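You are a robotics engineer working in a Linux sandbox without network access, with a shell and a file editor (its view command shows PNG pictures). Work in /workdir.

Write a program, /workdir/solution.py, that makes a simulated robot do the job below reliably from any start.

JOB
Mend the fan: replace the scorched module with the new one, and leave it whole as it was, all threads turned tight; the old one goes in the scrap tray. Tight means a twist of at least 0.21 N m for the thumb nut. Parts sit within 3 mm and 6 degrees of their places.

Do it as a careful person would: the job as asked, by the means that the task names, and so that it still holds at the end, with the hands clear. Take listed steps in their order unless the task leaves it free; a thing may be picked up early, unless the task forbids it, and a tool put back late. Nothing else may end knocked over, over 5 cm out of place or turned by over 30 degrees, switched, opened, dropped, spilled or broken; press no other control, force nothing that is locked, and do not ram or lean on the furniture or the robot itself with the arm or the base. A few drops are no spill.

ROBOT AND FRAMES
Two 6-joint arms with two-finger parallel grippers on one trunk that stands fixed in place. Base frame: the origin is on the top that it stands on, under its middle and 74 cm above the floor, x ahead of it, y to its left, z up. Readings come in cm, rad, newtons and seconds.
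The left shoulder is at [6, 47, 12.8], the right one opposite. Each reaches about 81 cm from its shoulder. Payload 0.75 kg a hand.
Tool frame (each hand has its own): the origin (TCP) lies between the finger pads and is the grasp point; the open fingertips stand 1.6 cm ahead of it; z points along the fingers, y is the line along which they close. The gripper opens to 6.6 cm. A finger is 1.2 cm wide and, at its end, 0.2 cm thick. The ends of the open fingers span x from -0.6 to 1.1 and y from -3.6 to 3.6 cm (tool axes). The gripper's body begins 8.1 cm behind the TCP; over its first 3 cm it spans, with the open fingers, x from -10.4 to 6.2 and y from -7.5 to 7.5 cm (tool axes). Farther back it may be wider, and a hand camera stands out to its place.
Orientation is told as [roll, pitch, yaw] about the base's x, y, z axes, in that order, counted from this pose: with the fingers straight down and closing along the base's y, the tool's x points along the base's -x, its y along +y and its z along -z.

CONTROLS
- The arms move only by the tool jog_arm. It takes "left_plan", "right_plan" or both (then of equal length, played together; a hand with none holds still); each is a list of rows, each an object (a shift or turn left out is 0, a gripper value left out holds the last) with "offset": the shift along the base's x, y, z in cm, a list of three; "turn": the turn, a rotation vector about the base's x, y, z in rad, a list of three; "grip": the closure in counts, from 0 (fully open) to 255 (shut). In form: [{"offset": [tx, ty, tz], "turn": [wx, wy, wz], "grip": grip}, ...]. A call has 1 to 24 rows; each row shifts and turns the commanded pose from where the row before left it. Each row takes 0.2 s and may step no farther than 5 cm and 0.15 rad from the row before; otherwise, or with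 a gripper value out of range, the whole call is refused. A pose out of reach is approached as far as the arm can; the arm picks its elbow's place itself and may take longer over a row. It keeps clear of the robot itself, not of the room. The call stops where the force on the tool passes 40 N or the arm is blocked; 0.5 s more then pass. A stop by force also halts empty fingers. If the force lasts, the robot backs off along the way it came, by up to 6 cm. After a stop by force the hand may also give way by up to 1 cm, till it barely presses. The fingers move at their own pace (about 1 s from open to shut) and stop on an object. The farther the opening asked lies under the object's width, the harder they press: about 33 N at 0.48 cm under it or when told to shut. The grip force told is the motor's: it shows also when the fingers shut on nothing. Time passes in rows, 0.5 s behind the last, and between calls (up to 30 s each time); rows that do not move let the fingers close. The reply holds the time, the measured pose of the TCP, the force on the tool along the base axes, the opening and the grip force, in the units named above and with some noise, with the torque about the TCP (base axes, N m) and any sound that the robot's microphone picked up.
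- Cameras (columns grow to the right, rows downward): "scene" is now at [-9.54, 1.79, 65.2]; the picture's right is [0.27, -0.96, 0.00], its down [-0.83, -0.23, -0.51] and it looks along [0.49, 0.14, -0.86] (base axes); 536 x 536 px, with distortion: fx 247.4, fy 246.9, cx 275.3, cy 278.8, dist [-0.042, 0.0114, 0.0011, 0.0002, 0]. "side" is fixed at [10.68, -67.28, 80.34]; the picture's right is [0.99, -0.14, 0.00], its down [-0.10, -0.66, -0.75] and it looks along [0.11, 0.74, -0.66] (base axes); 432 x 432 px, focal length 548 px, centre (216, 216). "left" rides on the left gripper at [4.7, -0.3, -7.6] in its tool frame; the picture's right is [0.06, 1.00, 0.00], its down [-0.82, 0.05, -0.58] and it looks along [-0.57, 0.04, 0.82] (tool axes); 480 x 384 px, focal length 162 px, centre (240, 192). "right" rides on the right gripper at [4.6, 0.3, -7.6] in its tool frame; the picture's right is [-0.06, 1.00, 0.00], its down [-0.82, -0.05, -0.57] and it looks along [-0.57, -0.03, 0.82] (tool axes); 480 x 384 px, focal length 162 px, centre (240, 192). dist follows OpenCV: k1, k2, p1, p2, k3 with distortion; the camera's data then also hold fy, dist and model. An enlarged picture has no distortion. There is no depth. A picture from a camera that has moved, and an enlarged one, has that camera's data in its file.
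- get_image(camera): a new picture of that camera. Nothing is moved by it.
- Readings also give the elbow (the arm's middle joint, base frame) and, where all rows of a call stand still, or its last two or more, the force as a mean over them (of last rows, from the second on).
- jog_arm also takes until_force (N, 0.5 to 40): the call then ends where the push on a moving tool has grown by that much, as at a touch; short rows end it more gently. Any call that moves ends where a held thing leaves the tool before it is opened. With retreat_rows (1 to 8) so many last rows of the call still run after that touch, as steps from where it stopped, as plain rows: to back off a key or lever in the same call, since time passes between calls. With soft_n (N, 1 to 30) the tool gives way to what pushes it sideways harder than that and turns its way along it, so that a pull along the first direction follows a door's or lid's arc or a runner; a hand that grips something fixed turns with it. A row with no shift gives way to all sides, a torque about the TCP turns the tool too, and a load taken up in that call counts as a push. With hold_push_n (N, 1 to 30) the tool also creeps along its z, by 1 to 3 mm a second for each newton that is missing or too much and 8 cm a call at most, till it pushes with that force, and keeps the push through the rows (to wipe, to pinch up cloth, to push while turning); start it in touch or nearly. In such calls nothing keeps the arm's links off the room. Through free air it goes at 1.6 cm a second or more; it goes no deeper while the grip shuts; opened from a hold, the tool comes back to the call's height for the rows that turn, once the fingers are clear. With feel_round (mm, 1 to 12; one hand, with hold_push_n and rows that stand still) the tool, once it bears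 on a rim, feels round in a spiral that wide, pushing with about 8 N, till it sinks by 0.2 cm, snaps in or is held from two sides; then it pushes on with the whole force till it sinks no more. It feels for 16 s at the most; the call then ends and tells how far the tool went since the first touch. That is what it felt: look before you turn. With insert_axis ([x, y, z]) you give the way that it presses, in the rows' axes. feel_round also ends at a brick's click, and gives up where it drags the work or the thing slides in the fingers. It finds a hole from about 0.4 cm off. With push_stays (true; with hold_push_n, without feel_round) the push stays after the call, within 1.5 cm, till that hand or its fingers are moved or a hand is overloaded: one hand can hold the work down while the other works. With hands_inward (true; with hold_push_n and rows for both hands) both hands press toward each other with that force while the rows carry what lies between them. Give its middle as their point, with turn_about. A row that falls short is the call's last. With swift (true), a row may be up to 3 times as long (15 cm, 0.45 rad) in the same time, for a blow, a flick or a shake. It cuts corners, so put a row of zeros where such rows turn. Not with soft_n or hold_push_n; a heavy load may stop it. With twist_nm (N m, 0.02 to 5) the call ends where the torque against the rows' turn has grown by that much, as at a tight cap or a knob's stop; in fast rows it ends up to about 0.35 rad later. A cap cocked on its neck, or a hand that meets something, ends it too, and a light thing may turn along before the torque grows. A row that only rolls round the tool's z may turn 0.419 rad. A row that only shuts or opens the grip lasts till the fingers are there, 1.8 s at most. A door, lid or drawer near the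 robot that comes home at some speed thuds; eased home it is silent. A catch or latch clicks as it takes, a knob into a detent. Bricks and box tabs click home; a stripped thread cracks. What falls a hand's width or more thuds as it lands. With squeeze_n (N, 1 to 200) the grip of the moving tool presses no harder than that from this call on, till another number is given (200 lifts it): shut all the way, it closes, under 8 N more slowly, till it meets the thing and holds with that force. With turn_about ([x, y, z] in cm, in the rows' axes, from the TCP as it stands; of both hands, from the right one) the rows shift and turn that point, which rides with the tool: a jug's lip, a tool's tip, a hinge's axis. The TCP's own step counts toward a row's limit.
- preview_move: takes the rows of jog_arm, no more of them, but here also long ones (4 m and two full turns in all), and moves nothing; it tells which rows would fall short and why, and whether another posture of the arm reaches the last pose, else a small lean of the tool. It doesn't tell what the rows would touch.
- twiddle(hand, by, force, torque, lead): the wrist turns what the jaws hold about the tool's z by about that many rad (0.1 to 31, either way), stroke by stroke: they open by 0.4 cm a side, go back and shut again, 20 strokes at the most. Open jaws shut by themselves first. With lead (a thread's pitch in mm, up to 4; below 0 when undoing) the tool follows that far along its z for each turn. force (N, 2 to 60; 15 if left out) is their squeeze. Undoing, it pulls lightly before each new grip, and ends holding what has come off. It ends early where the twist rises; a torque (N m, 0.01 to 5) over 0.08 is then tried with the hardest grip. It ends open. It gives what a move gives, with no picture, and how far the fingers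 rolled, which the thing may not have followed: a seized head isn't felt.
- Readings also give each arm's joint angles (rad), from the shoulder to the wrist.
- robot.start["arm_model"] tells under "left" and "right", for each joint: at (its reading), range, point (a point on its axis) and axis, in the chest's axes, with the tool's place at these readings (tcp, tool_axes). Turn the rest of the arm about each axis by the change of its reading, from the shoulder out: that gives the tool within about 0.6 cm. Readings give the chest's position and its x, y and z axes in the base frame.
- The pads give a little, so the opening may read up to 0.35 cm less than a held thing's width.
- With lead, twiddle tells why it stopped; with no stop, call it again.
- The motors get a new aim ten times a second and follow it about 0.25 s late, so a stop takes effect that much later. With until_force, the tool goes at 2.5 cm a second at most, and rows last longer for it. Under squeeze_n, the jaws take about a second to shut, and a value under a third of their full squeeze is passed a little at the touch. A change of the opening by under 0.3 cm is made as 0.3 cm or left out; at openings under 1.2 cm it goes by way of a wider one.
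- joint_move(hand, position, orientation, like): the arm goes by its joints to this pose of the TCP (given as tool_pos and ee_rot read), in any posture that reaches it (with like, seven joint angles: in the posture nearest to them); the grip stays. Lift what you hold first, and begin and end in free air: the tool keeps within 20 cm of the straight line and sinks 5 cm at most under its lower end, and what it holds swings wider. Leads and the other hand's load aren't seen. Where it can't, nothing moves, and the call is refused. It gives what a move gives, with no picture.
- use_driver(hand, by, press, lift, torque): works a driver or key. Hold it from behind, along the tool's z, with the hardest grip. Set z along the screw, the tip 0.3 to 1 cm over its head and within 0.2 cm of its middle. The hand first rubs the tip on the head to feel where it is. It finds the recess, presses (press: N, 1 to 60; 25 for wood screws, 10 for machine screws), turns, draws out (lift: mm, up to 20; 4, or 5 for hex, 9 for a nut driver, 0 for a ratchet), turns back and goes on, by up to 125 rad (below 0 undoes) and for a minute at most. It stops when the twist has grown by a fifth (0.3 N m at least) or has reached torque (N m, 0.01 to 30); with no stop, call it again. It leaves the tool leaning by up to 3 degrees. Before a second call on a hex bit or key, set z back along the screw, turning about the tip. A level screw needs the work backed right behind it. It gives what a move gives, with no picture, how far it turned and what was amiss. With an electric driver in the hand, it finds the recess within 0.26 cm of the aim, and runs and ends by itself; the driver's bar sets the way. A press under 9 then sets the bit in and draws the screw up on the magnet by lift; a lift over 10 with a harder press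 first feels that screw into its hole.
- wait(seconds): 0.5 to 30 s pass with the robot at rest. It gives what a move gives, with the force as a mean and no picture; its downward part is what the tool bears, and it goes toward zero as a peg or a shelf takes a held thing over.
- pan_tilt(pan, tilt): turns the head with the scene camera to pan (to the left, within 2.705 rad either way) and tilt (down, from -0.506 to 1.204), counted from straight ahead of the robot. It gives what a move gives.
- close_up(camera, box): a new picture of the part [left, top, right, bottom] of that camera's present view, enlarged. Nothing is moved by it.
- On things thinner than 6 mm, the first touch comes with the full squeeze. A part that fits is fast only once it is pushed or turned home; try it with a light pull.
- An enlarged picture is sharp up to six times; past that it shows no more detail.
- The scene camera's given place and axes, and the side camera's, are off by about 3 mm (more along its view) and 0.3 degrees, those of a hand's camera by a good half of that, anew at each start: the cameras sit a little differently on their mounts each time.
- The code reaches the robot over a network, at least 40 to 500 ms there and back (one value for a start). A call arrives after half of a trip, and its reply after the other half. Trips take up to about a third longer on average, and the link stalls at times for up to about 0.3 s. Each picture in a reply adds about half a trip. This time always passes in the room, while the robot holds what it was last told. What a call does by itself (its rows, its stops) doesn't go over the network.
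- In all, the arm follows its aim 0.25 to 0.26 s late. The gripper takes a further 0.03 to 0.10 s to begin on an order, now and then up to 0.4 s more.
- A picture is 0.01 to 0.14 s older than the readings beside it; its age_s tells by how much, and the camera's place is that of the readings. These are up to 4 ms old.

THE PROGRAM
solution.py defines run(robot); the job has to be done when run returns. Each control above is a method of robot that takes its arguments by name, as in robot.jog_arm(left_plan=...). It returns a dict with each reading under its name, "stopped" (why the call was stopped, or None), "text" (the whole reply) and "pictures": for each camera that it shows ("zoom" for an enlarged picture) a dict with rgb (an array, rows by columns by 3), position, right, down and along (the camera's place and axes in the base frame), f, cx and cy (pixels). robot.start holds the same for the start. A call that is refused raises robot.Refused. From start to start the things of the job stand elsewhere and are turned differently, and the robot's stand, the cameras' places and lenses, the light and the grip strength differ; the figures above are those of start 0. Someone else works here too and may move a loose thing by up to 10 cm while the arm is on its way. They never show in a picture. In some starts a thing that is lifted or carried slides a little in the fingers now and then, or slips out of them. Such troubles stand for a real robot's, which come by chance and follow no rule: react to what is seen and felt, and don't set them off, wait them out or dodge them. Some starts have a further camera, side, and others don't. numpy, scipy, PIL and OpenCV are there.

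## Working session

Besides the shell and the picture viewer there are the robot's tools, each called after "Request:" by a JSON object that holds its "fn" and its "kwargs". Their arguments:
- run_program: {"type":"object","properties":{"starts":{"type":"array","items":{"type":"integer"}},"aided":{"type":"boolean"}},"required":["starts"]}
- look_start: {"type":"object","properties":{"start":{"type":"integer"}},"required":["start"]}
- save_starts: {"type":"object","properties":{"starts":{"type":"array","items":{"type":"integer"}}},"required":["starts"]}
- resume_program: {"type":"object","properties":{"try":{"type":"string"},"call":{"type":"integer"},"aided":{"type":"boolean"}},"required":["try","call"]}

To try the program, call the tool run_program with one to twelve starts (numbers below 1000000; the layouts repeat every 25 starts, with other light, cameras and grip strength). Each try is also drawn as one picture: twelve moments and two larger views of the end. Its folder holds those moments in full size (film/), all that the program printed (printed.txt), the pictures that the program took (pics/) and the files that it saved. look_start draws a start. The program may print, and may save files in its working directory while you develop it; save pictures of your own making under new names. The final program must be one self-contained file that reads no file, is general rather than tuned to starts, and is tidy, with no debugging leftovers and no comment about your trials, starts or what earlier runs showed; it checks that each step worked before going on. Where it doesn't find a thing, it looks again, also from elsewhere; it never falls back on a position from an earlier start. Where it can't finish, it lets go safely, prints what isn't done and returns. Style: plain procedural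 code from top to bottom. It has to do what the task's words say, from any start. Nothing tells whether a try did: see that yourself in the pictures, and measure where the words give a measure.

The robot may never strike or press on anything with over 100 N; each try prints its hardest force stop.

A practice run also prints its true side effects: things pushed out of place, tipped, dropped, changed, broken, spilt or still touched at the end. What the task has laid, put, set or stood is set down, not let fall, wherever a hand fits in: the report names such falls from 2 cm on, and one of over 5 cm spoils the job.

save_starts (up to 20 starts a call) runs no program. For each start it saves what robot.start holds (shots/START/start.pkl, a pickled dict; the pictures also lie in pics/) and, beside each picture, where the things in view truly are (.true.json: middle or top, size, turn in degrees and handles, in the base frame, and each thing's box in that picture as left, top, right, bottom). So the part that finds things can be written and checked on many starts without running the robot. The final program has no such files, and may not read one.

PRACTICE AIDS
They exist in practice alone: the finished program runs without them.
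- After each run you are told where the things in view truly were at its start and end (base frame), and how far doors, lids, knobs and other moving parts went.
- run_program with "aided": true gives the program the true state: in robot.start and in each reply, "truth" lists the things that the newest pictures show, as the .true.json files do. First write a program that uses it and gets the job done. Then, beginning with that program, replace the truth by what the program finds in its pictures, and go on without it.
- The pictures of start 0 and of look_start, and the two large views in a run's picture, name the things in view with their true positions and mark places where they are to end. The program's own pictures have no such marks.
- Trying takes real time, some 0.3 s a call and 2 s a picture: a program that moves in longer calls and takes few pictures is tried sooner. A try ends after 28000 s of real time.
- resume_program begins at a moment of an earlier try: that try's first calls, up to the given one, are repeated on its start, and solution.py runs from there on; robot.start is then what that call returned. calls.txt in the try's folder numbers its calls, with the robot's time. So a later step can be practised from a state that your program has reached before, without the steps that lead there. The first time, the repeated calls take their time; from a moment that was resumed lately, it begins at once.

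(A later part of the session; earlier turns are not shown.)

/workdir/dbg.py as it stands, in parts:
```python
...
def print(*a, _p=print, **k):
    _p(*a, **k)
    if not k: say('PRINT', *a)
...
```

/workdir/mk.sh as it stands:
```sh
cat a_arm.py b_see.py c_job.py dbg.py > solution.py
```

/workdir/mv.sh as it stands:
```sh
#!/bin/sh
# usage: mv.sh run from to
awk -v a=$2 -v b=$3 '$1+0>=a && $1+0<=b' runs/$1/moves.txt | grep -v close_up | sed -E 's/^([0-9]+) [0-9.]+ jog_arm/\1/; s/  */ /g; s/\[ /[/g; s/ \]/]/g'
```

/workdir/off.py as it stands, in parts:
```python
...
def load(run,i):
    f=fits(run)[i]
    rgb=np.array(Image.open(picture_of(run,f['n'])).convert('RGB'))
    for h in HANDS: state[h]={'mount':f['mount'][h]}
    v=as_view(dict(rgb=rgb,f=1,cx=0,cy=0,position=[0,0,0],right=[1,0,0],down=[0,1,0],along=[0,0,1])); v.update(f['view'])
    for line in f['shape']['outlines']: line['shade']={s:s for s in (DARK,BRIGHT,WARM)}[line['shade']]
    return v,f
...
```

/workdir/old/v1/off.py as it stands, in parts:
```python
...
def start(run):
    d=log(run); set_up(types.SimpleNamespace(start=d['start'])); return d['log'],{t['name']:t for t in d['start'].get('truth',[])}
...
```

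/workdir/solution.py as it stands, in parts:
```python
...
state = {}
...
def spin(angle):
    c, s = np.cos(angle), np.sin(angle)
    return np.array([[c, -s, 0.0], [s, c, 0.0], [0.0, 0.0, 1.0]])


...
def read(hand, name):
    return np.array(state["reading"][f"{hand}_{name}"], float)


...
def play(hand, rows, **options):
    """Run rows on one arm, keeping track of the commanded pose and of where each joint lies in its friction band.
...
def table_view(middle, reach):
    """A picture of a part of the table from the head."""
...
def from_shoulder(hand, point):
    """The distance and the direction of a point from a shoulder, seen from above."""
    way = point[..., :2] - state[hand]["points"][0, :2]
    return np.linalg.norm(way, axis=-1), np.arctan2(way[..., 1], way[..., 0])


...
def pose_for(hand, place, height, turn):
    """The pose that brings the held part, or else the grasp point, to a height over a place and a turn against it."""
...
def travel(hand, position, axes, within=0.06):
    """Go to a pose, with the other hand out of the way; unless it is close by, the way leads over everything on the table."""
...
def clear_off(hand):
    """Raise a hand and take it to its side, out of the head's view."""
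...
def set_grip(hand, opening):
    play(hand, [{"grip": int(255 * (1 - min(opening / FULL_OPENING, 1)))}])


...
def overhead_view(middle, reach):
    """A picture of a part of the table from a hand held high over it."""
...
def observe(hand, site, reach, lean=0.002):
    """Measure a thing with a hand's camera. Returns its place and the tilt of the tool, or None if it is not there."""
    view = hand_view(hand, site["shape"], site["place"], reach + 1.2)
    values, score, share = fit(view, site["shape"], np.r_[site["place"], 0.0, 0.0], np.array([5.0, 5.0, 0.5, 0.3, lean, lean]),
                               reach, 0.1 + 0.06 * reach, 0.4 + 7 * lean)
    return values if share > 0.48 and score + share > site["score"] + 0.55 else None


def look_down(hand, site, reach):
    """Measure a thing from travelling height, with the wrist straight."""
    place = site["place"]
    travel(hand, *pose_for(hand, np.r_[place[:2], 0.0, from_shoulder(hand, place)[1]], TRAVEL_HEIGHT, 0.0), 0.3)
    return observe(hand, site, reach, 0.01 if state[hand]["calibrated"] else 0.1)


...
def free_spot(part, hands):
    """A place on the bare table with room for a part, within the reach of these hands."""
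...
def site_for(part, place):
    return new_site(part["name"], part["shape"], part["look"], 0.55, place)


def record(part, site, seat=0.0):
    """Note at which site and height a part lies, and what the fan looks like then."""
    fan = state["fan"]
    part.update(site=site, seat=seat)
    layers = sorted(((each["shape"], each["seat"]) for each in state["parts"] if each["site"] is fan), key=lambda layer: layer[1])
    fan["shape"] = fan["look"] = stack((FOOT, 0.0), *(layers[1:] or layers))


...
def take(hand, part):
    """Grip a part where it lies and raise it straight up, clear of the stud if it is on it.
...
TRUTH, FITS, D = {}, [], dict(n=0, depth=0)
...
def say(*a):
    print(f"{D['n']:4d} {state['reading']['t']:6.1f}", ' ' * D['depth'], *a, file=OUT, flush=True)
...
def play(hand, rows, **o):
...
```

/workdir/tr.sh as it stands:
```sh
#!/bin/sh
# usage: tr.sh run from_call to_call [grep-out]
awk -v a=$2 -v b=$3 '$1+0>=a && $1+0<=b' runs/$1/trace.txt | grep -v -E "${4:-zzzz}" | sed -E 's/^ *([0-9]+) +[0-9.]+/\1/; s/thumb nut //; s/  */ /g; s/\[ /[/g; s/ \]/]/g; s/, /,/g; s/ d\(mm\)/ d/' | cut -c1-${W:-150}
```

View /workdir/v/m.png

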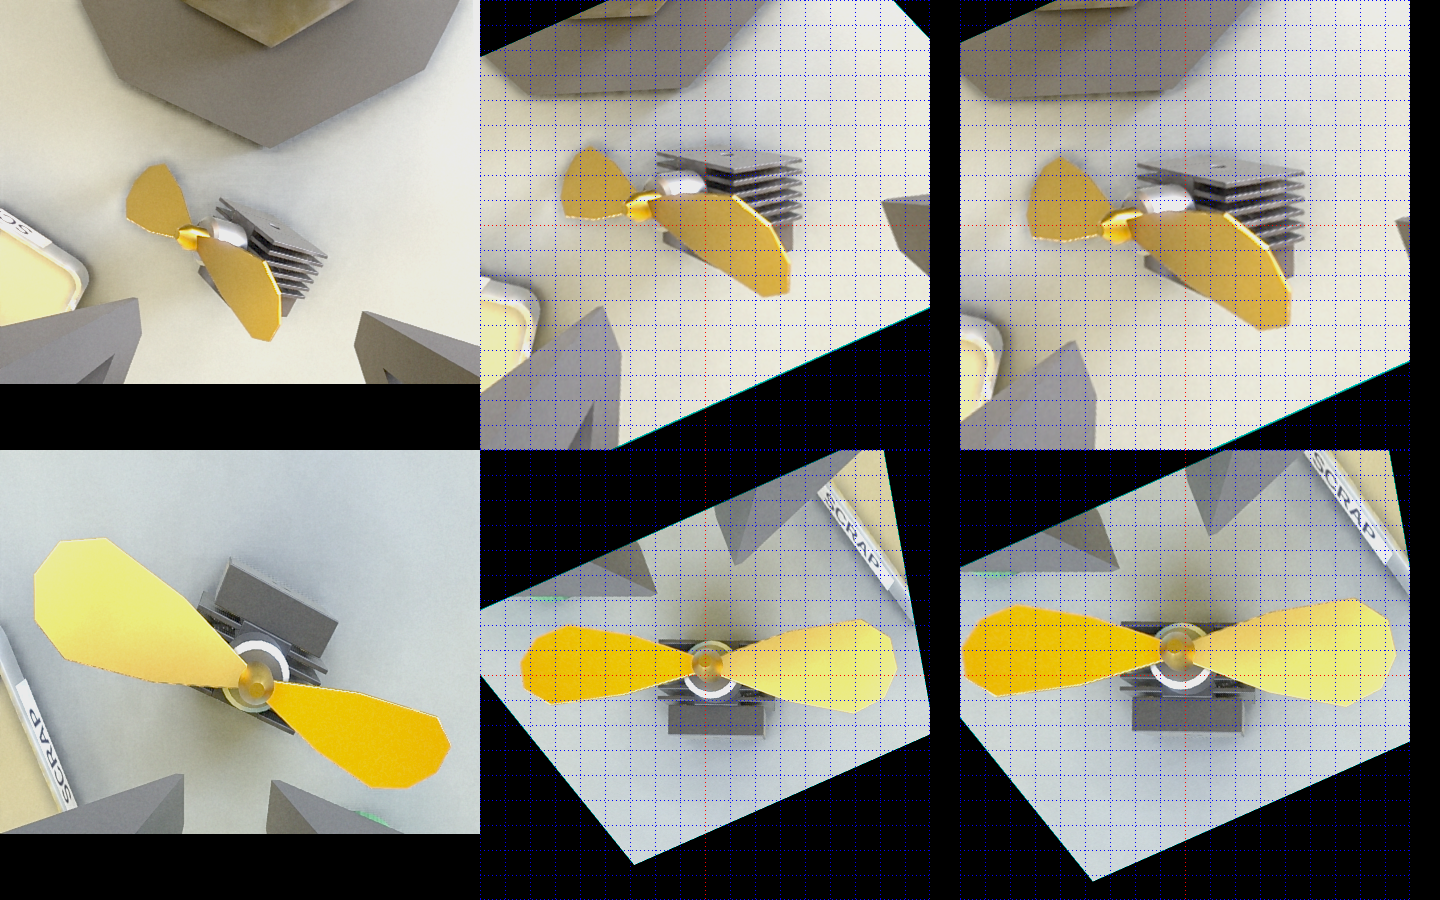

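```bash
cd /workdir && ./mv.sh 027_start1008 277 281; echo; ./mv.sh 027_start1002 473 478; echo; ./mv.sh 027_start1010 493 498; echo; ./mv.sh 026_start7 243 248; grep -h "left the tool\|has slipped" runs/0*/trace.txt runs/0*/printed.txt 2>/dev/null | cut -c1-120 | sort | uniq -c | sort -rn | head -20; python - <<'E'
import pickle,glob
s=pickle.load(open(sorted(glob.glob('shots/*/start.pkl'))[0],'rb'))
print(s['arm_model']['left']['range'], s['arm_model']['left']['point'], s['arm_model']['left']['tcp'])
E
```

```text
277 1 d [-0.46 -0.17 0.56] p [22.43 16.24 16.91] q6 0.298 F [1.5 -1.6 -8.9] Tz -0.01 w 5.34
278 1 d [0.23 0.12 0.22] p [22.44 16.22 17.06] q6 0.298 F [0.1 -1.5 -8.] Tz 0.01 w 5.34
279 1 d [-0.06 0.11 1.45] p [22.45 16.2 18.37] q6 0.298 F [1.1 -0.5 -8.6] Tz 0.01 w 5.34
280 21 d [7.5 28.99 -0.67] p [24.98 25.52 18.88] q6 0.805 F [0.5 -0.3 1.] Tz 0.03 w 0.0
281 1 d [0 0 0] p [24.97 25.52 18.88] q6 0.806 F [-0.5 -0.6 1.4] Tz -0.02 w 1.6

473 1 d [-0.3 -0.03 0.5] p [28.41 57.91 4.47] q6 1.548 F [-0.2 -0.5 -9.] Tz 0.09 w 5.36
474 1 d [0.28 0.11 0.53] p [28.74 58.02 4.99] q6 1.564 F [1.6 -0.6 -8.] Tz -0.06 w 5.36
475 1 d [-0.07 0.03 0.51] p [28.71 58.04 5.43] q6 1.545 F [1.1 -0.8 -9.] Tz -0.06 w 5.36
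476 1 d [0.01 -0.04 0.16] p [28.77 57.95 5.65] q6 1.562 F [1.6 1.5 -8.5] Tz 0.06 w 5.36
477 7 d [-0.84 -0.44 13.13] p [28.52 57.78 14.03] q6 1.564 F [-0.8 -0.6 0.7] Tz -0.02 w 0.0
478 1 d [0 0 0] p [28.52 57.77 14.03] q6 1.562 F [-0.4 -0.6 0.6] Tz -0.07 w 1.6

493 1 d [0 0 0] p [29.37 36.63 2.1] q6 0.038 F [5.9 -2.9 -0.2] Tz -0.05 w 2.94
494 1 d [0.58 -0.09 0.84] p [29.46 36.71 2.56] q6 0.049 F [0. -1.1 -8.5] Tz 0.05 w 2.94
495 1 d [-0.07 -0.11 0.51] p [29.45 36.65 3.03] q6 0.04 F [0.5 -0.5 -7.5] Tz -0.05 w 2.94
496 1 d [-0.01 0.06 0.51] p [29.39 36.71 3.56] q6 0.047 F [0.9 -0.1 -7.5] Tz 0.04 w 2.94
497 8 d [-0.94 0.5 15.07] p [29.04 36.93 12.96] q6 0.054 F [-2.7 0.4 0.] Tz 0.02 w 0.0
498 1 d [0 0 0] p [29.04 36.93 12.96] q6 0.052 F [-2.6 0. -0.4] Tz -0.03 w 1.59

243 1 d [0.09 -0.04 -0.36] p [22.73 7.53 13.03] q6 -0.23 F [-3.1 8.3 -6.6] Tz -0.01 w 5.34
244 1 d [-0.15 0.04 1.37] p [22.76 7.55 13.51] q6 -0.225 F [2.2 -3.6 -6.2] Tz 0.0 w 5.34
245 1 d [-0.18 -0.03 0.5] p [22.65 7.55 14.04] q6 -0.215 F [-0.1 -1.3 -7.7] Tz -0.04 w 5.34
246 1 d [0.18 0.07 0.5] p [22.66 7.5 14.73] q6 -0.227 F [0.1 -1.3 -5.6] Tz 0.01 w 5.42
247 1 d [0.07 -0.02 -0.36] p [22.69 7.46 14.94] q6 -0.23 F [1.1 -2.9 1.5] Tz -0.02 w 0.0
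248 1 d [0 0 0] p [22.69 7.46 14.94] q6 -0.23 F [1. -3.1 1.4] Tz 0.01 w 1.6
      1 Trying again: stopped in row 9 (left hand): the held thing left the tool; the commanded pose is now the measured one
      1 Trouble: stopped in row 8 (left hand): the held thing left the tool; the commanded pose is now the measured one
      1 Trouble: stopped in row 6 (left hand): the held thing left the tool; the commanded pose is now the measured one
      1 Trouble: stopped in row 5 (left hand): the held thing left the tool; the commanded pose is now the measured one
      1 Trouble: stopped in row 1 (left hand): the held thing left the tool; the commanded pose is now the measured one
      1 Trouble stopped in row 8 (left hand): the held thing left the tool; the commanded pose is now the measured one
      1 Trouble stopped in row 1 (left hand): the held thing left the tool; the commanded pose is now the measured one
      1  624  818.0  STOP jog_arm stopped in row 8 (left hand): the held thing left the tool; the commanded pose is now the meas
      1  624  818.0  PRINT Trouble stopped in row 8 (left hand): the held thing left the tool; the commanded pose is now the mea
      1  497  600.7  PRINT Trouble: stopped in row 6 (left hand): the held thing left the tool; the commanded pose is now the me
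      1  497  600.7   STOP jog_arm stopped in row 6 (left hand): the held thing left the tool; the commanded pose is now the mea
      1  486  600.8  PRINT Trying again: stopped in row 9 (left hand): the held thing left the tool; the commanded pose is now t
      1  486  600.8   STOP jog_arm stopped in row 9 (left hand): the held thing left the tool; the commanded pose is now the mea
      1  477  629.5  PRINT Trouble: stopped in row 5 (left hand): the held thing left the tool; the commanded pose is now the me
      1  477  629.5   STOP jog_arm stopped in row 5 (left hand): the held thing left the tool; the commanded pose is now the mea
      1  280  360.3  PRINT Trouble: stopped in row 8 (left hand): the held thing left the tool; the commanded pose is now the me
      1  280  360.3   STOP jog_arm stopped in row 8 (left hand): the held thing left the tool; the commanded pose is now the mea
      1  247  351.4  PRINT Trouble: stopped in row 1 (left hand): the held thing left the tool; the commanded pose is now the me
      1  247  351.4    STOP jog_arm stopped in row 1 (left hand): the held thing left the tool; the commanded pose is now the me
      1  192  260.5  PRINT Trouble stopped in row 1 (left hand): the held thing left the tool; the commanded pose is now the mea
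[[-3.05433, 3.05433], [-1.81514, 1.22173], [0.0, 0.0], [0.03491, 3.10669], [-3.05433, 3.05433], [-1.8326, 2.19911], [-3.05433, 3.05433]] [[6.0, 47.0, -4.8], [6.0, 47.0, 0.0], [6.0, 47.0, 0.0], [4.09, 47.63, 30.52], [22.04, 41.67, 37.04], [31.01, 38.69, 40.29], [30.88, 38.71, 29.82]] [30.77, 38.74, 20.32]
```

```bash
cd /workdir && W=170 ./tr.sh 028_start1012 514 650 'fit#|lift side' | head -30; echo; W=170 ./tr.sh 028_start1014 311 345 'zzz' | head -20; echo;  W=170 ./tr.sh 028_start1015 185 290 'fit#|lift side' | head -20; echo; W=170 ./tr.sh 028_start1006 471 520 'lift side' | head -24
```

```text
514 DROP rising 15.4 [31.8,38.6,12.0] tilt 0 yaw 132.0 away 0.2 [11.2,12.8]
518 > take thumb nut
538 < grasp w 2.9 tcp [33.8 42.02 2.03] F [2.5 0.1 -0.2] Tz 0.06 foot=[27.5,15.4,6.1]/-88.0 nut=[34.0,41.9,0.8]/159.0
541 < take foot=[27.5,15.4,6.1]/-88.0 head=[25.8,15.3,9.0]/-88.0 nut=[34.3,41.9,2.2]/159.0 new=[10.2,6.2,1.7]/-131.0 sco=[27.5,15.4,6.5]/-88.0
541 > set_down
551 < lower left -0.11 side [0.45 0.77] tcp [31.57 38.53 3.34] F [0.4 -0.4 3.7] Tz -0.05
558 < lower left 1.04 side [0.95 -1.33] tcp [31.62 38.32 1.99] F [1.2 0.5 -0.4] Tz 0.08
563 < lies_at True
563 < set_down foot=[27.5,15.4,6.1]/-88.0 head=[25.8,15.3,9.0]/-88.0 nut=[31.9,38.2,0.8]/161.0 new=[10.2,6.2,1.7]/-131.0 sco=[27.5,15.4,6.5]/-88.0
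568 < free_spot [-0.75 18.61 0. -1.8]
568 > take fan head
590 < grasp fan head w 5.35 tcp [27.22 15.61 10.93] F [-0.9 0.4 -0.6] Tz -0.02 foot=[27.5,15.4,6.1]/-88.0 nut=[31.9,38.2,0.8]/161.0
603 < take foot=[27.5,15.4,6.1]/-88.0 head=[25.8,15.3,9.0]/-88.0 nut=[31.9,38.2,0.8]/161.0 new=[10.2,6.2,1.7]/-131.0 sco=[27.5,15.4,6.5]/-88.0
603 > set_down
613 < lower left -0.04 side [0.46 -0.35] tcp [-0.92 18.58 5.02] F [0. -0.6 2.2] Tz 0.01
618 < lower left 1.53 side [0.06 -2.15] tcp [-0.96 18.4 4.09] F [0. -0.1 4.2] Tz -0.07
623 < lies_at True
623 < set_down foot=[27.5,15.4,6.1]/-88.0 head=[25.8,15.3,9.0]/-88.0 nut=[31.9,38.2,0.8]/161.0 new=[10.2,6.2,1.7]/-131.0 sco=[27.5,15.4,6.5]/-88.0
623 > take fan head
636 < grasp fan head w 5.35 tcp [-0.74 18.38 3.88] F [-1.1 -1. 7.2] Tz -0.03 foot=[27.5,15.4,6.1]/-88.0 nut=[31.9,38.2,0.8]/161.0
640 < take foot=[27.5,15.4,6.1]/-88.0 head=[25.8,15.3,9.0]/-88.0 nut=[31.9,38.2,0.8]/161.0 new=[10.2,6.2,1.7]/-131.0 sco=[27.5,15.4,6.5]/-88.0
648 DROP fan head rising 13.9 [25.8,15.3,9.0] tilt 0 yaw -88.0 away 26.8 [6.8,11.3]

311 DROP rising 17.0 [-0.2,24.9,0.8] tilt 180 yaw -171.0 away 2.1 [0.0,1.6]
315 fit#31 1 at [-0.97 24.36 -0.04] d [-7.73 -5.42 -0.35] dyaw -2.6 tilt [-0.01 0.04] sc 1.00 sh 1.00
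315 > take thumb nut
320 fit#32 1 at [-0.99 24.32 -0.04] d [-7.89 -5.82 -0.42] dyaw -3.0 tilt [-0.01 0.03] sc 1.00 sh 1.00
322 fit#33 1 at [-0.99 24.32 -0.1] d [-0.05 -0.01 -0.58] dyaw 3.6 tilt [-0.01 0.02] sc 1.00 sh 1.00
324 fit#34 1 at [-1.11 24.2 -0.24] d [-1.14 -1.17 -1.43] dyaw -0.7 tilt [0. 0.01] sc 1.00 sh 1.00
327 PRINT Trouble something is in the way of the left hand

187 < grasp w 2.94 tcp [23.68 10.13 14.39] F [2.4 -5.9 0.] Tz 0.03 foot=[23.7,10.2,6.1]/177.0 nut=[23.7,10.2,12.6]/168.0
189 < bear_down 12.6 tcp [23.68 10.13 14.38] F [2.2 -6.8 10.2] Tz 0.0
191 < turn_nut False q6 2.72 seat 11.87 tcp [23.68 10.09 14.39] F [2.1 -5.1 -0.1] Tz -0.05
192 STOP jog_arm stopped in row 1 (left hand): the held thing left the tool; the commanded pose is now the measured one
192 PRINT Trouble stopped in row 1 (left hand): the held thing left the tool; the commanded pose is now the measured one
204 < free_spot [2.82 22.06 0. -1.7]
204 > take fan head
219 < grasp fan head w 5.34 tcp [23.73 10.04 10.94] F [-5.1 9.2 0.] Tz -0.02 foot=[23.7,10.2,6.1]/177.0 nut=[23.7,10.2,12.6]/119.0
233 < take foot=[23.7,10.3,6.1]/177.0 head=[23.9,12.0,15.6]/177.0 nut=[23.7,10.3,18.5]/118.0 new=[8.9,4.3,1.7]/-168.0 sco=[23.7,10.2,6.5]/177.0
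233 > set_down
243 < lower left 0.20 side [1.8 -0.59] tcp [3. 22. 5.18] F [2.1 4.1 -4.6] Tz -0.05
245 < lower left 2.70 side [-1.5 -0.89] tcp [2.67 21.97 5.18] F [1.5 6.6 -3.7] Tz -0.02
249 < lies_at False
249 PRINT Trouble the fan head does not lie where it was put
272 < free_spot [38.85 28.57 0. -0.51]
272 > take scorched module

471 DROP rising 14.1 [5.8,20.4,0.8] tilt 180 yaw 120.0 away 0.5 [0.0,1.6]
474 fit#62 1 at [5.92 20.68 -0.02] d [1.16 2.8 -0.18] dyaw 2.1 tilt [0.01 0.02] sc 1.00 sh 1.00
474 > take thumb nut
478 fit#63 1 at [5.92 20.71 -0.02] d [1.17 3.07 -0.24] dyaw -2.5 tilt [0. 0.02] sc 1.00 sh 0.97
481 fit#64 1 at [5.94 20.95 0.06] d [0.18 2.46 0.84] dyaw -0.0 tilt [0.04 -0.02] sc 1.00 sh 0.47
486 fit#65 1 at [5.94 20.71 -0.05] d [0.23 0.05 -0.25] dyaw 2.6 tilt [-0.01 0.01] sc 1.00 sh 0.89
489 fit#66 1 at [5.92 20.96 0.09] d [-0.21 2.48 1.39] dyaw 0.0 tilt [0.05 0.01] sc 1.00 sh 0.53
496 fit#67 1 at [5.89 21.1 0.17] d [-0.3 1.45 0.79] dyaw 0.0 tilt [0.03 -0.02] sc 1.00 sh 0.39
499 fit#68 1 at [5.93 20.71 0.08] d [0.12 -2.52 -0.11] dyaw 1.3 tilt [-0. 0.01] sc 1.00 sh 0.86
502 fit#69 1 at [5.94 20.97 0.06] d [0.05 2.62 -0.16] dyaw 0.0 tilt [0.04 -0.] sc 1.00 sh 0.50
508 fit#70 1 at [5.95 20.99 0.05] d [0.17 0.2 -0.12] dyaw -0.4 tilt [0.04 -0.03] sc 1.00 sh 0.44
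511 fit#71 1 at [5.91 20.71 0.04] d [-0.3 -2.59 -0.2] dyaw -2.2 tilt [0. 0.02] sc 1.00 sh 0.92
515 fit#72 1 at [5.93 20.99 0.07] d [0.26 2.83 0.31] dyaw 0.2 tilt [0.04 0.01] sc 1.00 sh 0.47
518 fit#73 1 at [5.92 20.69 0.01] d [0.14 -0.24 -0.27] dyaw -2.9 tilt [-0. 0.] sc 1.00 sh 0.86
```

```bash
cd /workdir && cat > exp_drop.py <<'E'

_bring = bring
def bring(part, goal):
    if part['name'] == 'thumb nut': return _bring(part, None)
    if part['name'] != 'fan head': raise KeyboardInterrupt
    hand = state['worker']
    home = free_spot(part, [hand])
    rng = np.random.default_rng(int(abs(state['fan']['place'][0]) * 1000))
    for k in range(8):
        take(hand, part)
        h = rng.uniform(14, 18.5)
        p, r = pose_for(hand, home + [0, 0, 0, rng.uniform(-0.8, 0.8)], 0, 0); a = rng.uniform(0, 7); d = np.array([np.cos(a), np.sin(a), 0])
        travel(hand, np.r_[p[:2], h] - d * 6, r, 0.5)
        state[hand]['held'] = None
        g = int(255 * (1 - (part['width'] + 0.4) / 6.6))
        row = {'offset': (d * 2).tolist(), 'turn': [0, 0, rng.uniform(-0.1, 0.1)]}
        try: play(hand, [dict(row, grip=g)] + [row] * 3)
        except Mishap: pass
        clear_off(hand); table_view(home, 30)
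        t = TRUTH['stove fan head']
        say('DROP', part['name'], round(h, 1), t['centre'], 'tilt', t['tilt'], 'yaw', t['yaw'], 'away %.1f' % np.hypot(*(np.array(t['centre'][:2]) - home[:2])), t['foot_top_z'])
        place = np.r_[t['centre'][:2], 0.0, np.radians(t['yaw'])]
        if abs(t['tilt'] - 90) > 20: place[:2] += 1.75 * spin(place[3])[:2, 1] * (1 if t['tilt'] < 90 else -1)
        site = site_for(part, place)
        set_grip(hand, 6.6)
        look_down(hand, site, 8.0)
        if t['tilt'] > 15:
            for twist in (1.5, -1.5):
                travel(hand, *pose_for(hand, np.r_[place[:3], from_shoulder(hand, place)[1]], 18.5, twist), 0.3); observe(hand, site, 8.0)
            overhead_view(np.r_[place[:2], 0.0] + [4, -3, 0], 17.0)
            clear_off(hand)
            raise KeyboardInterrupt
        record(part, site)
    raise KeyboardInterrupt
_run2 = _run
def _run(robot):
    try: _run2(robot)
    except KeyboardInterrupt: pass
def persist(remedy, step, *a):
    try: step(*a)
    except Mishap as e:
        print('Trouble', e); raise KeyboardInterrupt
    return True
E
sh mk.sh; cat exp_drop.py >> solution.py; python -c "import ast;ast.parse(open('solution.py').read())"
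```

```text
(no output)
```

Request:
{"fn": "run_program", "kwargs": {"starts": [1020,1021,1022,1023,1024,1026,1028,1030], "aided": true}}

```text
start 1020: the program ran to its end; ended at 672 s after 475 calls; force stops 0; side effects: sf head was dropped, not set down; picture: runs/030_start1020/film.png
truly, at the start (base frame, cm): stove fan foot middle [23.3, 12.7, 6.1], turned -107.0 degrees; new module middle [4.8, 7.8, 1.7], turned -138.0 degrees; stove fan head middle [21.7, 13.2, 9.0], turned -107.0 degrees; thumb nut middle [23.3, 12.7, 12.0], turned -107.0 degrees; scorched module middle [23.3, 12.7, 6.5], turned -107.0 degrees; scrap top [20.7, 32.3, 0.4], turned -158.0 degrees; scrap tray middle [20.7, 32.3, 1.1], turned -158.0 degrees; green swivel arm middle [49.1, 42.1, 1.2], turned -45.0 degrees; left curio cabinet left door middle [50.7, -62.7, 26.0], turned to 0.0 degrees (shut 0.0, open 100.0); blue swivel arm middle [55.5, 48.4, 1.2], turned -45.0 degrees; tower knob middle [48.7, 61.0, 1.2], turned -135.0 degrees; model car middle [55.5, -52.7, 9.0], turned 120.0 degrees; stove fan leaflet middle [27.9, -8.9, 13.3], turned -135.0 degrees; dog biscuit middle [53.7, 65.1, 0.8], turned -135.0 degrees
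truly, at the end (base frame, cm): stove fan foot middle [23.1, 12.8, 6.1], turned -107.0 degrees; new module middle [4.8, 7.8, 1.7], turned -138.0 degrees; stove fan head middle [47.0, 32.9, 2.2], turned -72.0 degrees; thumb nut middle [0.1, 18.9, 0.8], turned 9.0 degrees; scorched module middle [23.1, 12.8, 6.5], turned -107.0 degrees; scrap top [20.7, 32.3, 0.4], turned -158.0 degrees; left curio cabinet left door middle [50.7, -62.7, 26.0], turned to 0.0 degrees (shut 0.0, open 100.0); scrap tray middle [20.7, 32.3, 1.1], turned -158.0 degrees; green swivel arm middle [49.4, 42.4, 1.2], turned -45.0 degrees; model car middle [55.5, -52.7, 9.0], turned 120.0 degrees; tower knob middle [48.7, 61.0, 1.2], turned -135.0 degrees; blue swivel arm middle [55.5, 48.4, 1.2], turned -45.0 degrees; stove fan leaflet middle [27.9, -8.9, 13.3], turned -135.0 degrees; dog biscuit middle [53.7, 65.1, 0.8], turned -135.0 degrees
truly, parts that move: left curio cabinet left door turns from 0 (shut) to 100 (open) degrees: 0 at the start, 0 to 0 on the way, 0 at the end

start 1021: the program ran to its end; ended at 670 s after 469 calls; force stops 0; side effects: sf head was dropped, not set down; picture: runs/030_start1021/film.png
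truly, at the start (base frame, cm): stove fan foot middle [24.6, 9.7, 6.1], turned -132.0 degrees; new module middle [8.1, 9.4, 1.7], turned -148.0 degrees; stove fan head middle [23.3, 10.9, 9.0], turned -132.0 degrees; thumb nut middle [24.6, 9.7, 12.0], turned -132.0 degrees; scorched module middle [24.6, 9.7, 6.5], turned -132.0 degrees; scrap top [18.2, 29.5, 0.4], turned 44.0 degrees; green swivel arm middle [49.1, 42.1, 1.2], turned -45.0 degrees; scrap tray middle [18.2, 29.5, 1.1], turned 44.0 degrees; left curio cabinet left door middle [50.7, -62.7, 26.0], turned to 0.0 degrees (shut 0.0, open 100.0); blue swivel arm middle [55.5, 48.4, 1.2], turned -45.0 degrees; tower knob middle [48.7, 61.0, 1.2], turned -135.0 degrees; dog biscuit middle [53.7, 65.1, 0.8], turned -135.0 degrees; stove fan leaflet middle [37.9, -6.8, 13.3], turned -135.0 degrees
truly, at the end (base frame, cm): stove fan foot middle [24.6, 9.5, 6.1], turned -131.0 degrees; new module middle [8.1, 9.4, 1.7], turned -148.0 degrees; stove fan head middle [51.5, 36.8, 3.1], turned -100.0 degrees; thumb nut middle [3.6, 21.5, 0.8], turned -5.0 degrees; scorched module middle [24.6, 9.4, 6.5], turned -131.0 degrees; scrap top [18.2, 29.5, 0.4], turned 44.0 degrees; left curio cabinet left door middle [50.7, -62.7, 26.0], turned to 0.0 degrees (shut 0.0, open 100.0); scrap tray middle [18.2, 29.5, 1.1], turned 44.0 degrees; green swivel arm middle [50.7, 44.0, 1.2], turned -39.0 degrees; tower knob middle [48.7, 61.0, 1.2], turned -135.0 degrees; blue swivel arm middle [55.6, 48.6, 1.2], turned -44.0 degrees; stove fan leaflet middle [37.9, -6.8, 13.3], turned -135.0 degrees; dog biscuit middle [53.7, 65.1, 0.8], turned -135.0 degrees
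truly, parts that move: left curio cabinet left door turns from 0 (shut) to 100 (open) degrees: 0 at the start, 0 to 0 on the way, 0 at the end

start 1022: the program ran to its end; ended at 495 s after 349 calls; force stops 0; side effects: none; picture: runs/030_start1022/film.png
truly, at the start (base frame, cm): stove fan foot middle [13.5, 16.0, 6.1], turned -137.0 degrees; new module middle [14.9, 0.4, 1.7], turned -109.0 degrees; stove fan head middle [12.3, 17.3, 9.0], turned -137.0 degrees; thumb nut middle [13.5, 16.0, 12.0], turned -137.0 degrees; scrap top [24.4, 39.4, 0.4], turned -122.0 degrees; left curio cabinet left door middle [50.7, -62.7, 26.0], turned to 0.0 degrees (shut 0.0, open 100.0); scrap tray middle [24.4, 39.4, 1.1], turned -122.0 degrees; stove fan leaflet middle [28.7, -14.8, 13.3], turned -135.0 degrees; green swivel arm middle [49.1, 42.1, 1.2], turned -45.0 degrees
truly, at the end (base frame, cm): stove fan foot middle [13.6, 16.2, 6.1], turned -138.0 degrees; new module middle [14.9, 0.4, 1.7], turned -109.0 degrees; stove fan head middle [5.1, 19.4, 2.5], turned -169.0 degrees; thumb nut middle [34.1, 26.5, 0.8], turned 56.0 degrees; scorched module middle [13.7, 16.1, 6.5], turned -138.0 degrees; scrap top [24.4, 39.4, 0.4], turned -122.0 degrees; left curio cabinet left door middle [50.7, -62.7, 26.0], turned to 0.0 degrees (shut 0.0, open 100.0); scrap tray middle [24.4, 39.4, 1.1], turned -122.0 degrees; green swivel arm middle [49.1, 42.1, 1.2], turned -45.0 degrees; stove fan leaflet middle [28.7, -14.8, 13.3], turned -135.0 degrees; tower knob middle [48.7, 61.0, 1.2], turned -135.0 degrees; blue swivel arm middle [55.5, 48.4, 1.2], turned -45.0 degrees; dog biscuit middle [53.7, 65.1, 0.8], turned -135.0 degrees
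truly, parts that move: left curio cabinet left door turns from 0 (shut) to 100 (open) degrees: 0 at the start, 0 to 0 on the way, 0 at the end

start 1023: the program ran to its end; ended at 422 s after 319 calls; force stops 0; side effects: sf head on the floor; picture: runs/030_start1023/film.png
truly, at the start (base frame, cm): stove fan foot middle [15.6, 20.1, 6.1], turned -154.0 degrees; new module middle [11.1, 8.3, 1.7], turned -111.0 degrees; stove fan head middle [14.8, 21.7, 9.0], turned -154.0 degrees; thumb nut middle [15.6, 20.1, 12.0], turned -154.0 degrees; scrap top [30.0, 36.8, 0.4], turned -144.0 degrees; left curio cabinet left door middle [50.7, -62.7, 26.0], turned to 0.0 degrees (shut 0.0, open 100.0); scrap tray middle [30.0, 36.8, 1.1], turned -144.0 degrees; green swivel arm middle [49.1, 42.1, 1.2], turned -45.0 degrees; stove fan leaflet middle [24.6, -5.5, 13.3], turned -143.0 degrees; module rest middle [11.1, 8.3, 0.7], turned -111.0 degrees
truly, at the end (base frame, cm): stove fan foot middle [15.7, 20.3, 6.1], turned -153.0 degrees; new module middle [11.1, 8.3, 1.7], turned -111.0 degrees; stove fan head middle [31.5, 114.3, -71.8], turned 89.0 degrees; thumb nut middle [-1.1, 24.8, 0.8], turned -37.0 degrees; scorched module middle [15.7, 20.3, 6.5], turned -153.0 degrees; scrap top [30.0, 36.8, 0.4], turned -144.0 degrees; left curio cabinet left door middle [50.7, -62.7, 26.0], turned to 0.0 degrees (shut 0.0, open 100.0); scrap tray middle [30.0, 36.8, 1.1], turned -144.0 degrees; green swivel arm middle [49.1, 42.1, 1.2], turned -45.0 degrees; tower knob middle [48.7, 61.0, 1.2], turned -135.0 degrees; blue swivel arm middle [55.5, 48.4, 1.2], turned -45.0 degrees; dog biscuit middle [53.7, 65.1, 0.8], turned -135.0 degrees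; stove fan leaflet middle [24.6, -5.5, 13.3], turned -143.0 degrees
truly, parts that move: left curio cabinet left door turns from 0 (shut) to 100 (open) degrees: 0 at the start, 0 to 0 on the way, 0 at the end
Trouble the left arm cannot reach [ 29.8 114.3  18.5]

start 1024: the program ran to its end; ended at 438 s after 313 calls; force stops 0; side effects: none; picture: runs/030_start1024/film.png
truly, at the start (base frame, cm): stove fan foot middle [22.2, 2.1, 6.1], turned -163.0 degrees; new module middle [10.0, 7.0, 1.7], turned -138.0 degrees; stove fan head middle [21.7, 3.8, 9.0], turned -163.0 degrees; thumb nut middle [22.2, 2.1, 12.0], turned -163.0 degrees; scorched module middle [22.2, 2.1, 6.5], turned -163.0 degrees; scrap top [27.7, 25.9, 0.4], turned -151.0 degrees; stove fan leaflet middle [38.3, -7.2, 13.3], turned -135.0 degrees; scrap tray middle [27.7, 25.9, 1.1], turned -151.0 degrees; green swivel arm middle [49.1, 42.1, 1.2], turned -45.0 degrees; module rest middle [10.0, 7.0, 0.7], turned -138.0 degrees; blue swivel arm middle [55.5, 48.4, 1.2], turned -45.0 degrees; tower knob middle [48.7, 61.0, 1.2], turned -135.0 degrees; dog biscuit middle [53.7, 65.1, 0.8], turned -135.0 degrees
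truly, at the end (base frame, cm): stove fan foot middle [22.1, 2.6, 6.1], turned -162.0 degrees; new module middle [10.0, 7.0, 1.7], turned -138.0 degrees; stove fan head middle [-3.8, 33.6, 2.2], turned -76.0 degrees; thumb nut middle [5.8, 19.7, 0.8], turned -26.0 degrees; scorched module middle [22.1, 2.5, 6.5], turned -162.0 degrees; scrap top [27.7, 25.9, 0.4], turned -151.0 degrees; module rest middle [10.0, 7.0, 0.7], turned -138.0 degrees; left curio cabinet left door middle [50.7, -62.7, 26.0], turned to 0.0 degrees (shut 0.0, open 100.0); scrap tray middle [27.7, 25.9, 1.1], turned -151.0 degrees
truly, parts that move: left curio cabinet left door turns from 0 (shut) to 100 (open) degrees: 0 at the start, 0 to 0 on the way, 0 at the end
Trouble the left hand does not get to [-1.1 33.3  4.1]

start 1026: the program ran to its end; ended at 386 s after 280 calls; force stops 0; side effects: none; picture: runs/030_start1026/film.png
truly, at the start (base frame, cm): stove fan foot middle [16.2, 19.7, 6.1], turned -87.0 degrees; new module middle [7.0, 5.5, 1.7], turned -121.0 degrees; stove fan head middle [14.5, 19.6, 9.0], turned -87.0 degrees; thumb nut middle [16.2, 19.7, 12.0], turned -87.0 degrees; scrap top [26.2, 32.9, 0.4], turned -125.0 degrees; left curio cabinet left door middle [50.7, -62.7, 26.0], turned to 0.0 degrees (shut 0.0, open 100.0); scrap tray middle [26.2, 32.9, 1.1], turned -125.0 degrees; stove fan leaflet middle [38.5, 0.3, 13.3], turned -136.0 degrees; green swivel arm middle [49.1, 42.1, 1.2], turned -45.0 degrees
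truly, at the end (base frame, cm): stove fan foot middle [15.9, 19.5, 6.1], turned -87.0 degrees; new module middle [7.0, 5.5, 1.7], turned -121.0 degrees; stove fan head middle [23.0, 50.5, 2.2], turned 59.0 degrees; thumb nut middle [-2.6, 24.7, 0.8], turned 25.0 degrees; scorched module middle [15.9, 19.5, 6.5], turned -87.0 degrees; scrap top [26.2, 32.9, 0.4], turned -125.0 degrees; scrap tray middle [26.2, 32.9, 1.1], turned -125.0 degrees; tower knob middle [48.7, 61.0, 1.2], turned -135.0 degrees; green swivel arm middle [49.1, 42.1, 1.2], turned -45.0 degrees; left curio cabinet left door middle [50.7, -62.7, 26.0], turned to 0.0 degrees (shut 0.0, open 100.0); blue swivel arm middle [55.5, 48.4, 1.2], turned -45.0 degrees; dog biscuit middle [53.7, 65.1, 0.8], turned -135.0 degrees
truly, parts that move: left curio cabinet left door turns from 0 (shut) to 100 (open) degrees: 0 at the start, 0 to 0 on the way, 0 at the end
Trouble the left hand does not get to [21.4 51.4  4. ]

start 1028: the program ran to its end; ended at 3 s after 2 calls; force stops 0; side effects: none; picture: runs/030_start1028/film.png
truly, at the start (base frame, cm): stove fan foot middle [10.1, 20.5, 6.1], turned -145.0 degrees; new module middle [5.9, 7.3, 1.7], turned -119.0 degrees; stove fan head middle [9.1, 21.9, 9.0], turned -145.0 degrees; thumb nut middle [10.1, 20.5, 12.0], turned -145.0 degrees; scrap top [23.2, 34.3, 0.4], turned -117.0 degrees; left curio cabinet left door middle [50.7, -62.7, 26.0], turned to 0.0 degrees (shut 0.0, open 100.0); scrap tray middle [23.2, 34.3, 1.1], turned -117.0 degrees; green swivel arm middle [49.1, 42.1, 1.2], turned -45.0 degrees
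truly, at the end (base frame, cm): stove fan foot middle [10.1, 20.5, 6.1], turned -145.0 degrees; new module middle [5.9, 7.3, 1.7], turned -119.0 degrees; stove fan head middle [9.1, 21.9, 9.0], turned -145.0 degrees; thumb nut middle [10.1, 20.5, 12.0], turned -145.0 degrees; scrap top [23.2, 34.3, 0.4], turned -117.0 degrees; left curio cabinet left door middle [50.7, -62.7, 26.0], turned to 0.0 degrees (shut 0.0, open 100.0); scrap tray middle [23.2, 34.3, 1.1], turned -117.0 degrees
truly, parts that move: left curio cabinet left door turns from 0 (shut) to 100 (open) degrees: 0 at the start, 0 to 0 on the way, 0 at the end
Trouble the left arm cannot reach [30.  43.2 41.6]

start 1030: the program ran to its end; ended at 489 s after 311 calls; force stops 0; side effects: none; picture: runs/030_start1030/film.png
truly, at the start (base frame, cm): stove fan foot middle [18.0, 7.6, 6.1], turned -136.0 degrees; new module middle [5.6, 8.8, 1.7], turned -150.0 degrees; stove fan head middle [16.8, 8.9, 9.0], turned -136.0 degrees; thumb nut middle [18.0, 7.6, 12.0], turned -136.0 degrees; scrap top [11.7, 27.8, 0.4], turned -163.0 degrees; tower knob middle [41.6, 54.0, 1.2], turned -135.0 degrees; dog biscuit middle [46.6, 58.1, 0.8], turned -135.0 degrees; left curio cabinet left door middle [43.6, -69.8, 26.0], turned to 0.0 degrees (shut 0.0, open 100.0); green swivel arm middle [42.1, 35.0, 1.2], turned -45.0 degrees; blue swivel arm middle [48.4, 41.4, 1.2], turned -45.0 degrees; treat tower board middle [64.0, 56.2, 6.4], turned -135.0 degrees; scrap tray middle [11.7, 27.8, 1.1], turned -163.0 degrees
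truly, at the end (base frame, cm): stove fan foot middle [18.0, 7.6, 6.1], turned -135.0 degrees; new module middle [5.6, 8.8, 1.7], turned -150.0 degrees; stove fan head middle [34.9, 38.5, 4.5], turned -19.0 degrees; thumb nut middle [-2.3, 20.2, 0.8], turned -18.0 degrees; scorched module middle [18.0, 7.6, 6.5], turned -135.0 degrees; scrap top [10.6, 27.7, 0.4], turned -165.0 degrees; left curio cabinet left door middle [43.6, -69.8, 26.0], turned to 0.0 degrees (shut 0.0, open 100.0); green swivel arm middle [43.3, 36.3, 1.2], turned -59.0 degrees; tower knob middle [41.6, 54.0, 1.2], turned -135.0 degrees; blue swivel arm middle [48.6, 41.5, 1.2], turned -46.0 degrees; dog biscuit middle [46.6, 58.1, 0.8], turned -135.0 degrees; scrap tray middle [10.6, 27.7, 1.1], turned -165.0 degrees
truly, parts that move: left curio cabinet left door turns from 0 (shut) to 100 (open) degrees: 0 at the start, 0 to 0 on the way, 0 at the end
```

```bash
cd /workdir && for r in 1020 1021 1022 1023 1024 1026 1030; do echo $r; grep "DROP\|free_spot" runs/030_start$r/trace.txt | cut -c1-120; done; W=170 ./tr.sh 030_start1024 290 320 'lift side' | tail -8;  ./mv.sh 030_start1024 303 313; ./mv.sh 030_start1026 270 280; python - <<'E'
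import pickle
print(open('runs/030_start1028/calls.txt').read()[:600])
E
cat runs/030_start1028/moves.txt
```

```text
1020
  40   48.0  < free_spot [ 0.18 18.77  0.   -1.77]
 212  279.7  < free_spot [42.04 26.77  0.   -0.51]
 251  329.6  DROP fan head 17.8 [30.9, 25.7, 2.2] tilt 0 yaw -2.0 away 11.2 [0.0, 4.5]
 290  386.3  DROP fan head 16.9 [42.5, 27.4, 2.2] tilt 0 yaw -62.0 away 0.8 [0.0, 4.5]
 329  442.0  DROP fan head 14.6 [35.5, 24.5, 2.2] tilt 0 yaw -73.0 away 6.9 [0.0, 4.5]
 385  525.9  DROP fan head 16.8 [38.0, 19.8, 2.2] tilt 0 yaw -72.0 away 8.1 [0.0, 4.5]
 421  579.9  DROP fan head 16.6 [44.1, 20.7, 2.2] tilt 0 yaw 21.0 away 6.4 [0.0, 4.5]
 461  638.2  DROP fan head 17.9 [47.0, 32.9, 2.2] tilt 179 yaw -72.0 away 7.9 [-0.1, 4.5]
1021
  51   60.4  < free_spot [ 3.94 21.35  0.   -1.65]
 238  308.8  < free_spot [41.4  30.26  0.   -0.44]
 274  358.8  DROP fan head 18.2 [44.2, 33.6, 2.2] tilt 0 yaw -44.0 away 4.4 [0.0, 4.5]
 306  406.6  DROP fan head 14.3 [36.4, 32.3, 2.2] tilt 0 yaw -29.0 away 5.4 [0.0, 4.5]
 345  462.2  DROP fan head 17.7 [35.3, 28.2, 2.2] tilt 0 yaw 29.0 away 6.4 [0.0, 4.5]
 385  520.5  DROP fan head 16.3 [34.4, 27.0, 2.2] tilt 0 yaw -45.0 away 7.7 [0.0, 4.5]
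 418  570.2  DROP fan head 17.5 [35.3, 27.2, 2.2] tilt 0 yaw 3.0 away 6.8 [0.0, 4.5]
 451  620.0  DROP fan head 17.5 [51.5, 36.8, 3.1] tilt 166 yaw -100.0 away 12.0 [-1.1, 7.3]
1022
  52   63.8  < free_spot [33.9  26.51  0.   -0.63]
 222  291.1  < free_spot [-2.64 25.54  0.   -1.95]
 264  350.9  DROP fan head 14.5 [-7.6, 24.2, 2.2] tilt 0 yaw -93.0 away 5.1 [0.0, 4.5]
 297  404.4  DROP fan head 17.5 [-5.6, 19.0, 2.2] tilt 0 yaw -74.0 away 7.2 [0.0, 4.5]
 334  461.6  DROP fan head 17.7 [5.1, 19.4, 2.5] tilt 175 yaw -169.0 away 9.9 [-0.4, 5.5]
1023
  51   62.6  < free_spot [-2.34 24.73  0.   -1.93]
 238  309.2  < free_spot [28.14 54.85  0.    0.34]
 285  369.6  DROP fan head 17.8 [19.3, 58.6, 2.2] tilt 0 yaw 56.0 away 9.6 [0.0, 4.5]
 318  420.3  DROP fan head 18.4 [31.5, 114.3, -71.8] tilt 0 yaw 89.0 away 59.5 [-74.0, -69.5]
1024
  70  101.3  < free_spot [ 6.36 19.45  0.   -1.56]
 243  330.4  < free_spot [-2.65 25.1   0.   -1.95]
 286  399.2  DROP fan head 17.2 [-3.8, 33.6, 2.2] tilt 0 yaw -76.0 away 8.6 [0.0, 4.5]
1026
  51   64.7  < free_spot [-2.29 24.97  0.   -1.93]
 223  302.4  < free_spot [28.65 54.39  0.    0.32]
 263  360.1  DROP fan head 17.8 [23.0, 50.5, 2.2] tilt 0 yaw 59.0 away 6.9 [0.0, 4.5]
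1030
  51   73.7  < free_spot [-1.83 20.95  0.   -1.86]
 225  341.6  < free_spot [33.11 28.95  0.   -0.59]
 267  406.3  DROP fan head 15.3 [24.9, 28.9, 2.2] tilt 0 yaw -73.0 away 8.2 [0.0, 4.5]
 295  454.7  DROP fan head 14.9 [34.9, 38.5, 4.5] tilt 90 yaw -19.0 away 9.7 [-4.0, 13.0]
308 SHORT ["left hand out of reach,approached as far as the arm can: row 1 (row 1: the arm would meet the robot's body; short by 1.0 cm and 0.017 rad)"]
309 SHORT ["left hand out of reach,approached as far as the arm can: row 1 (row 1: the arm would meet the robot's body; short by 0.9 cm and 0.017 rad)"]
310 SHORT ["left hand out of reach,approached as far as the arm can: row 1 (row 1: the arm would meet the robot's body; short by 0.9 cm and 0.017 rad)"]
311 SHORT ["left hand out of reach,approached as far as the arm can: row 1 (row 1: the arm would meet the robot's body; short by 1.0 cm and 0.017 rad)"]
312 SHORT ["left hand out of reach,approached as far as the arm can: row 1 (row 1: the arm would meet the robot's body; short by 1.1 cm and 0.017 rad)"]
313 SHORT ["left hand out of reach,approached as far as the arm can: row 1 (row 1: the arm would meet the robot's body; short by 1.0 cm and 0.017 rad)"]
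313 PRINT Trouble the left hand does not get to [-1.1 33.3 4.1]
313 END foot=[22.1,2.6,6.1]/-162.0 head=[-3.8,33.6,2.2]/-76.0 nut=[5.8,19.7,0.8]/-26.0 new=[10.0,7.0,1.7]/-138.0 sco=[22.1,2.5,6.5]/-162.0
303 1 d [0.03 0.21 -0.12] p [-1.28 32.85 7.12] q6 2.321 F [-2.8 -5.1 1.8] Tz 0.08 w 6.55
304 1 d [0.17 0.24 -0.42] p [-1.28 32.85 7.12] q6 2.321 F [-2.4 -5. 1.3] Tz 0.02 w 6.55
305 1 d [0.26 0.44 -0.49] p [-1.28 32.85 7.12] q6 2.321 F [-2.7 -5.1 1.8] Tz 0.07 w 6.55
306 1 d [0.26 0.44 -0.49] p [-1.28 32.85 7.12] q6 2.321 F [-2.4 -4.9 1.4] Tz 0.04 w 6.55
308 6 d [0.3 0.65 -3.44] p [-1.28 32.85 7.12] q6 2.321 F [-2. -4.6 1.6] Tz 0.09 w 6.55
309 6 d [0.3 0.65 -3.44] p [-1.28 32.85 7.12] q6 2.321 F [-2.7 -5. 0.8] Tz 0.02 w 6.55
310 6 d [0.3 0.65 -3.44] p [-1.28 32.85 7.12] q6 2.321 F [-2. -4.6 1.3] Tz 0.04 w 6.55
311 6 d [0.3 0.65 -3.44] p [-1.28 32.85 7.12] q6 2.321 F [-1.9 -4.4 1.1] Tz 0.03 w 6.55
312 6 d [0.3 0.65 -3.44] p [-1.28 32.85 7.12] q6 2.321 F [-2.7 -5.2 1.2] Tz 0.03 w 6.55
313 6 d [0.3 0.65 -3.44] p [-1.28 32.85 7.12] q6 2.321 F [-2.3 -4.6 1.3] Tz 0.03 w 6.55
270 6 d [0.36 0.22 -3.73] p [21.74 51.55 14.93] q6 -0.815 F [2.2 1.9 4.6] Tz 0.0 w 6.56
271 1 d [-0.42 -0.33 0.38] p [21.54 51.32 15.15] q6 -0.798 F [5.7 2. 2.2] Tz 0.0 w 6.56
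273 15 d [0.17 0.31 -9.02] p [21.52 51.56 6.31] q6 -0.873 F [0.9 -0.2 4.1] Tz 0.06 w 6.56
275 4 d [-0.03 -0.1 -2.33] p [21.49 51.69 5.54] q6 -0.878 F [-0.2 0.6 3.8] Tz 0.03 w 6.56
276 3 d [0.04 -0.35 -1.56] p [21.48 51.62 5.47] q6 -0.878 F [0. 0.7 4.4] Tz 0.04 w 6.56
277 3 d [0.05 -0.28 -1.49] p [21.48 51.62 5.47] q6 -0.878 F [0.7 1. 4.7] Tz 0.02 w 6.56
278 3 d [0.05 -0.28 -1.49] p [21.48 51.62 5.47] q6 -0.878 F [0. 0.6 4.8] Tz -0.04 w 6.56
279 3 d [0.05 -0.28 -1.49] p [21.53 51.53 5.19] q6 -0.876 F [1.4 -0.1 4.8] Tz -0.06 w 6.56
280 3 d [-0.07 0.01 -1.21] p [21.53 51.53 5.19] q6 -0.876 F [0.2 0.6 5.1] Tz -0.06 w 6.56
1 0.8 s jog_arm
2 2.4 s jog_arm

1 0.8 jog_arm 1 d [0. 0. 0.] p [27.38 37.04 37.05] q6 0.436 F [ 0.7 -0.9  0.2] Tz -0.01 w 6.59
2 2.4 jog_arm 4 d [-5.78  2.69  4.71] p [21.8  39.59 41.65] q6 0.436 F [ 0.9  0.  -4.8] Tz -0.05 w 6.59
```

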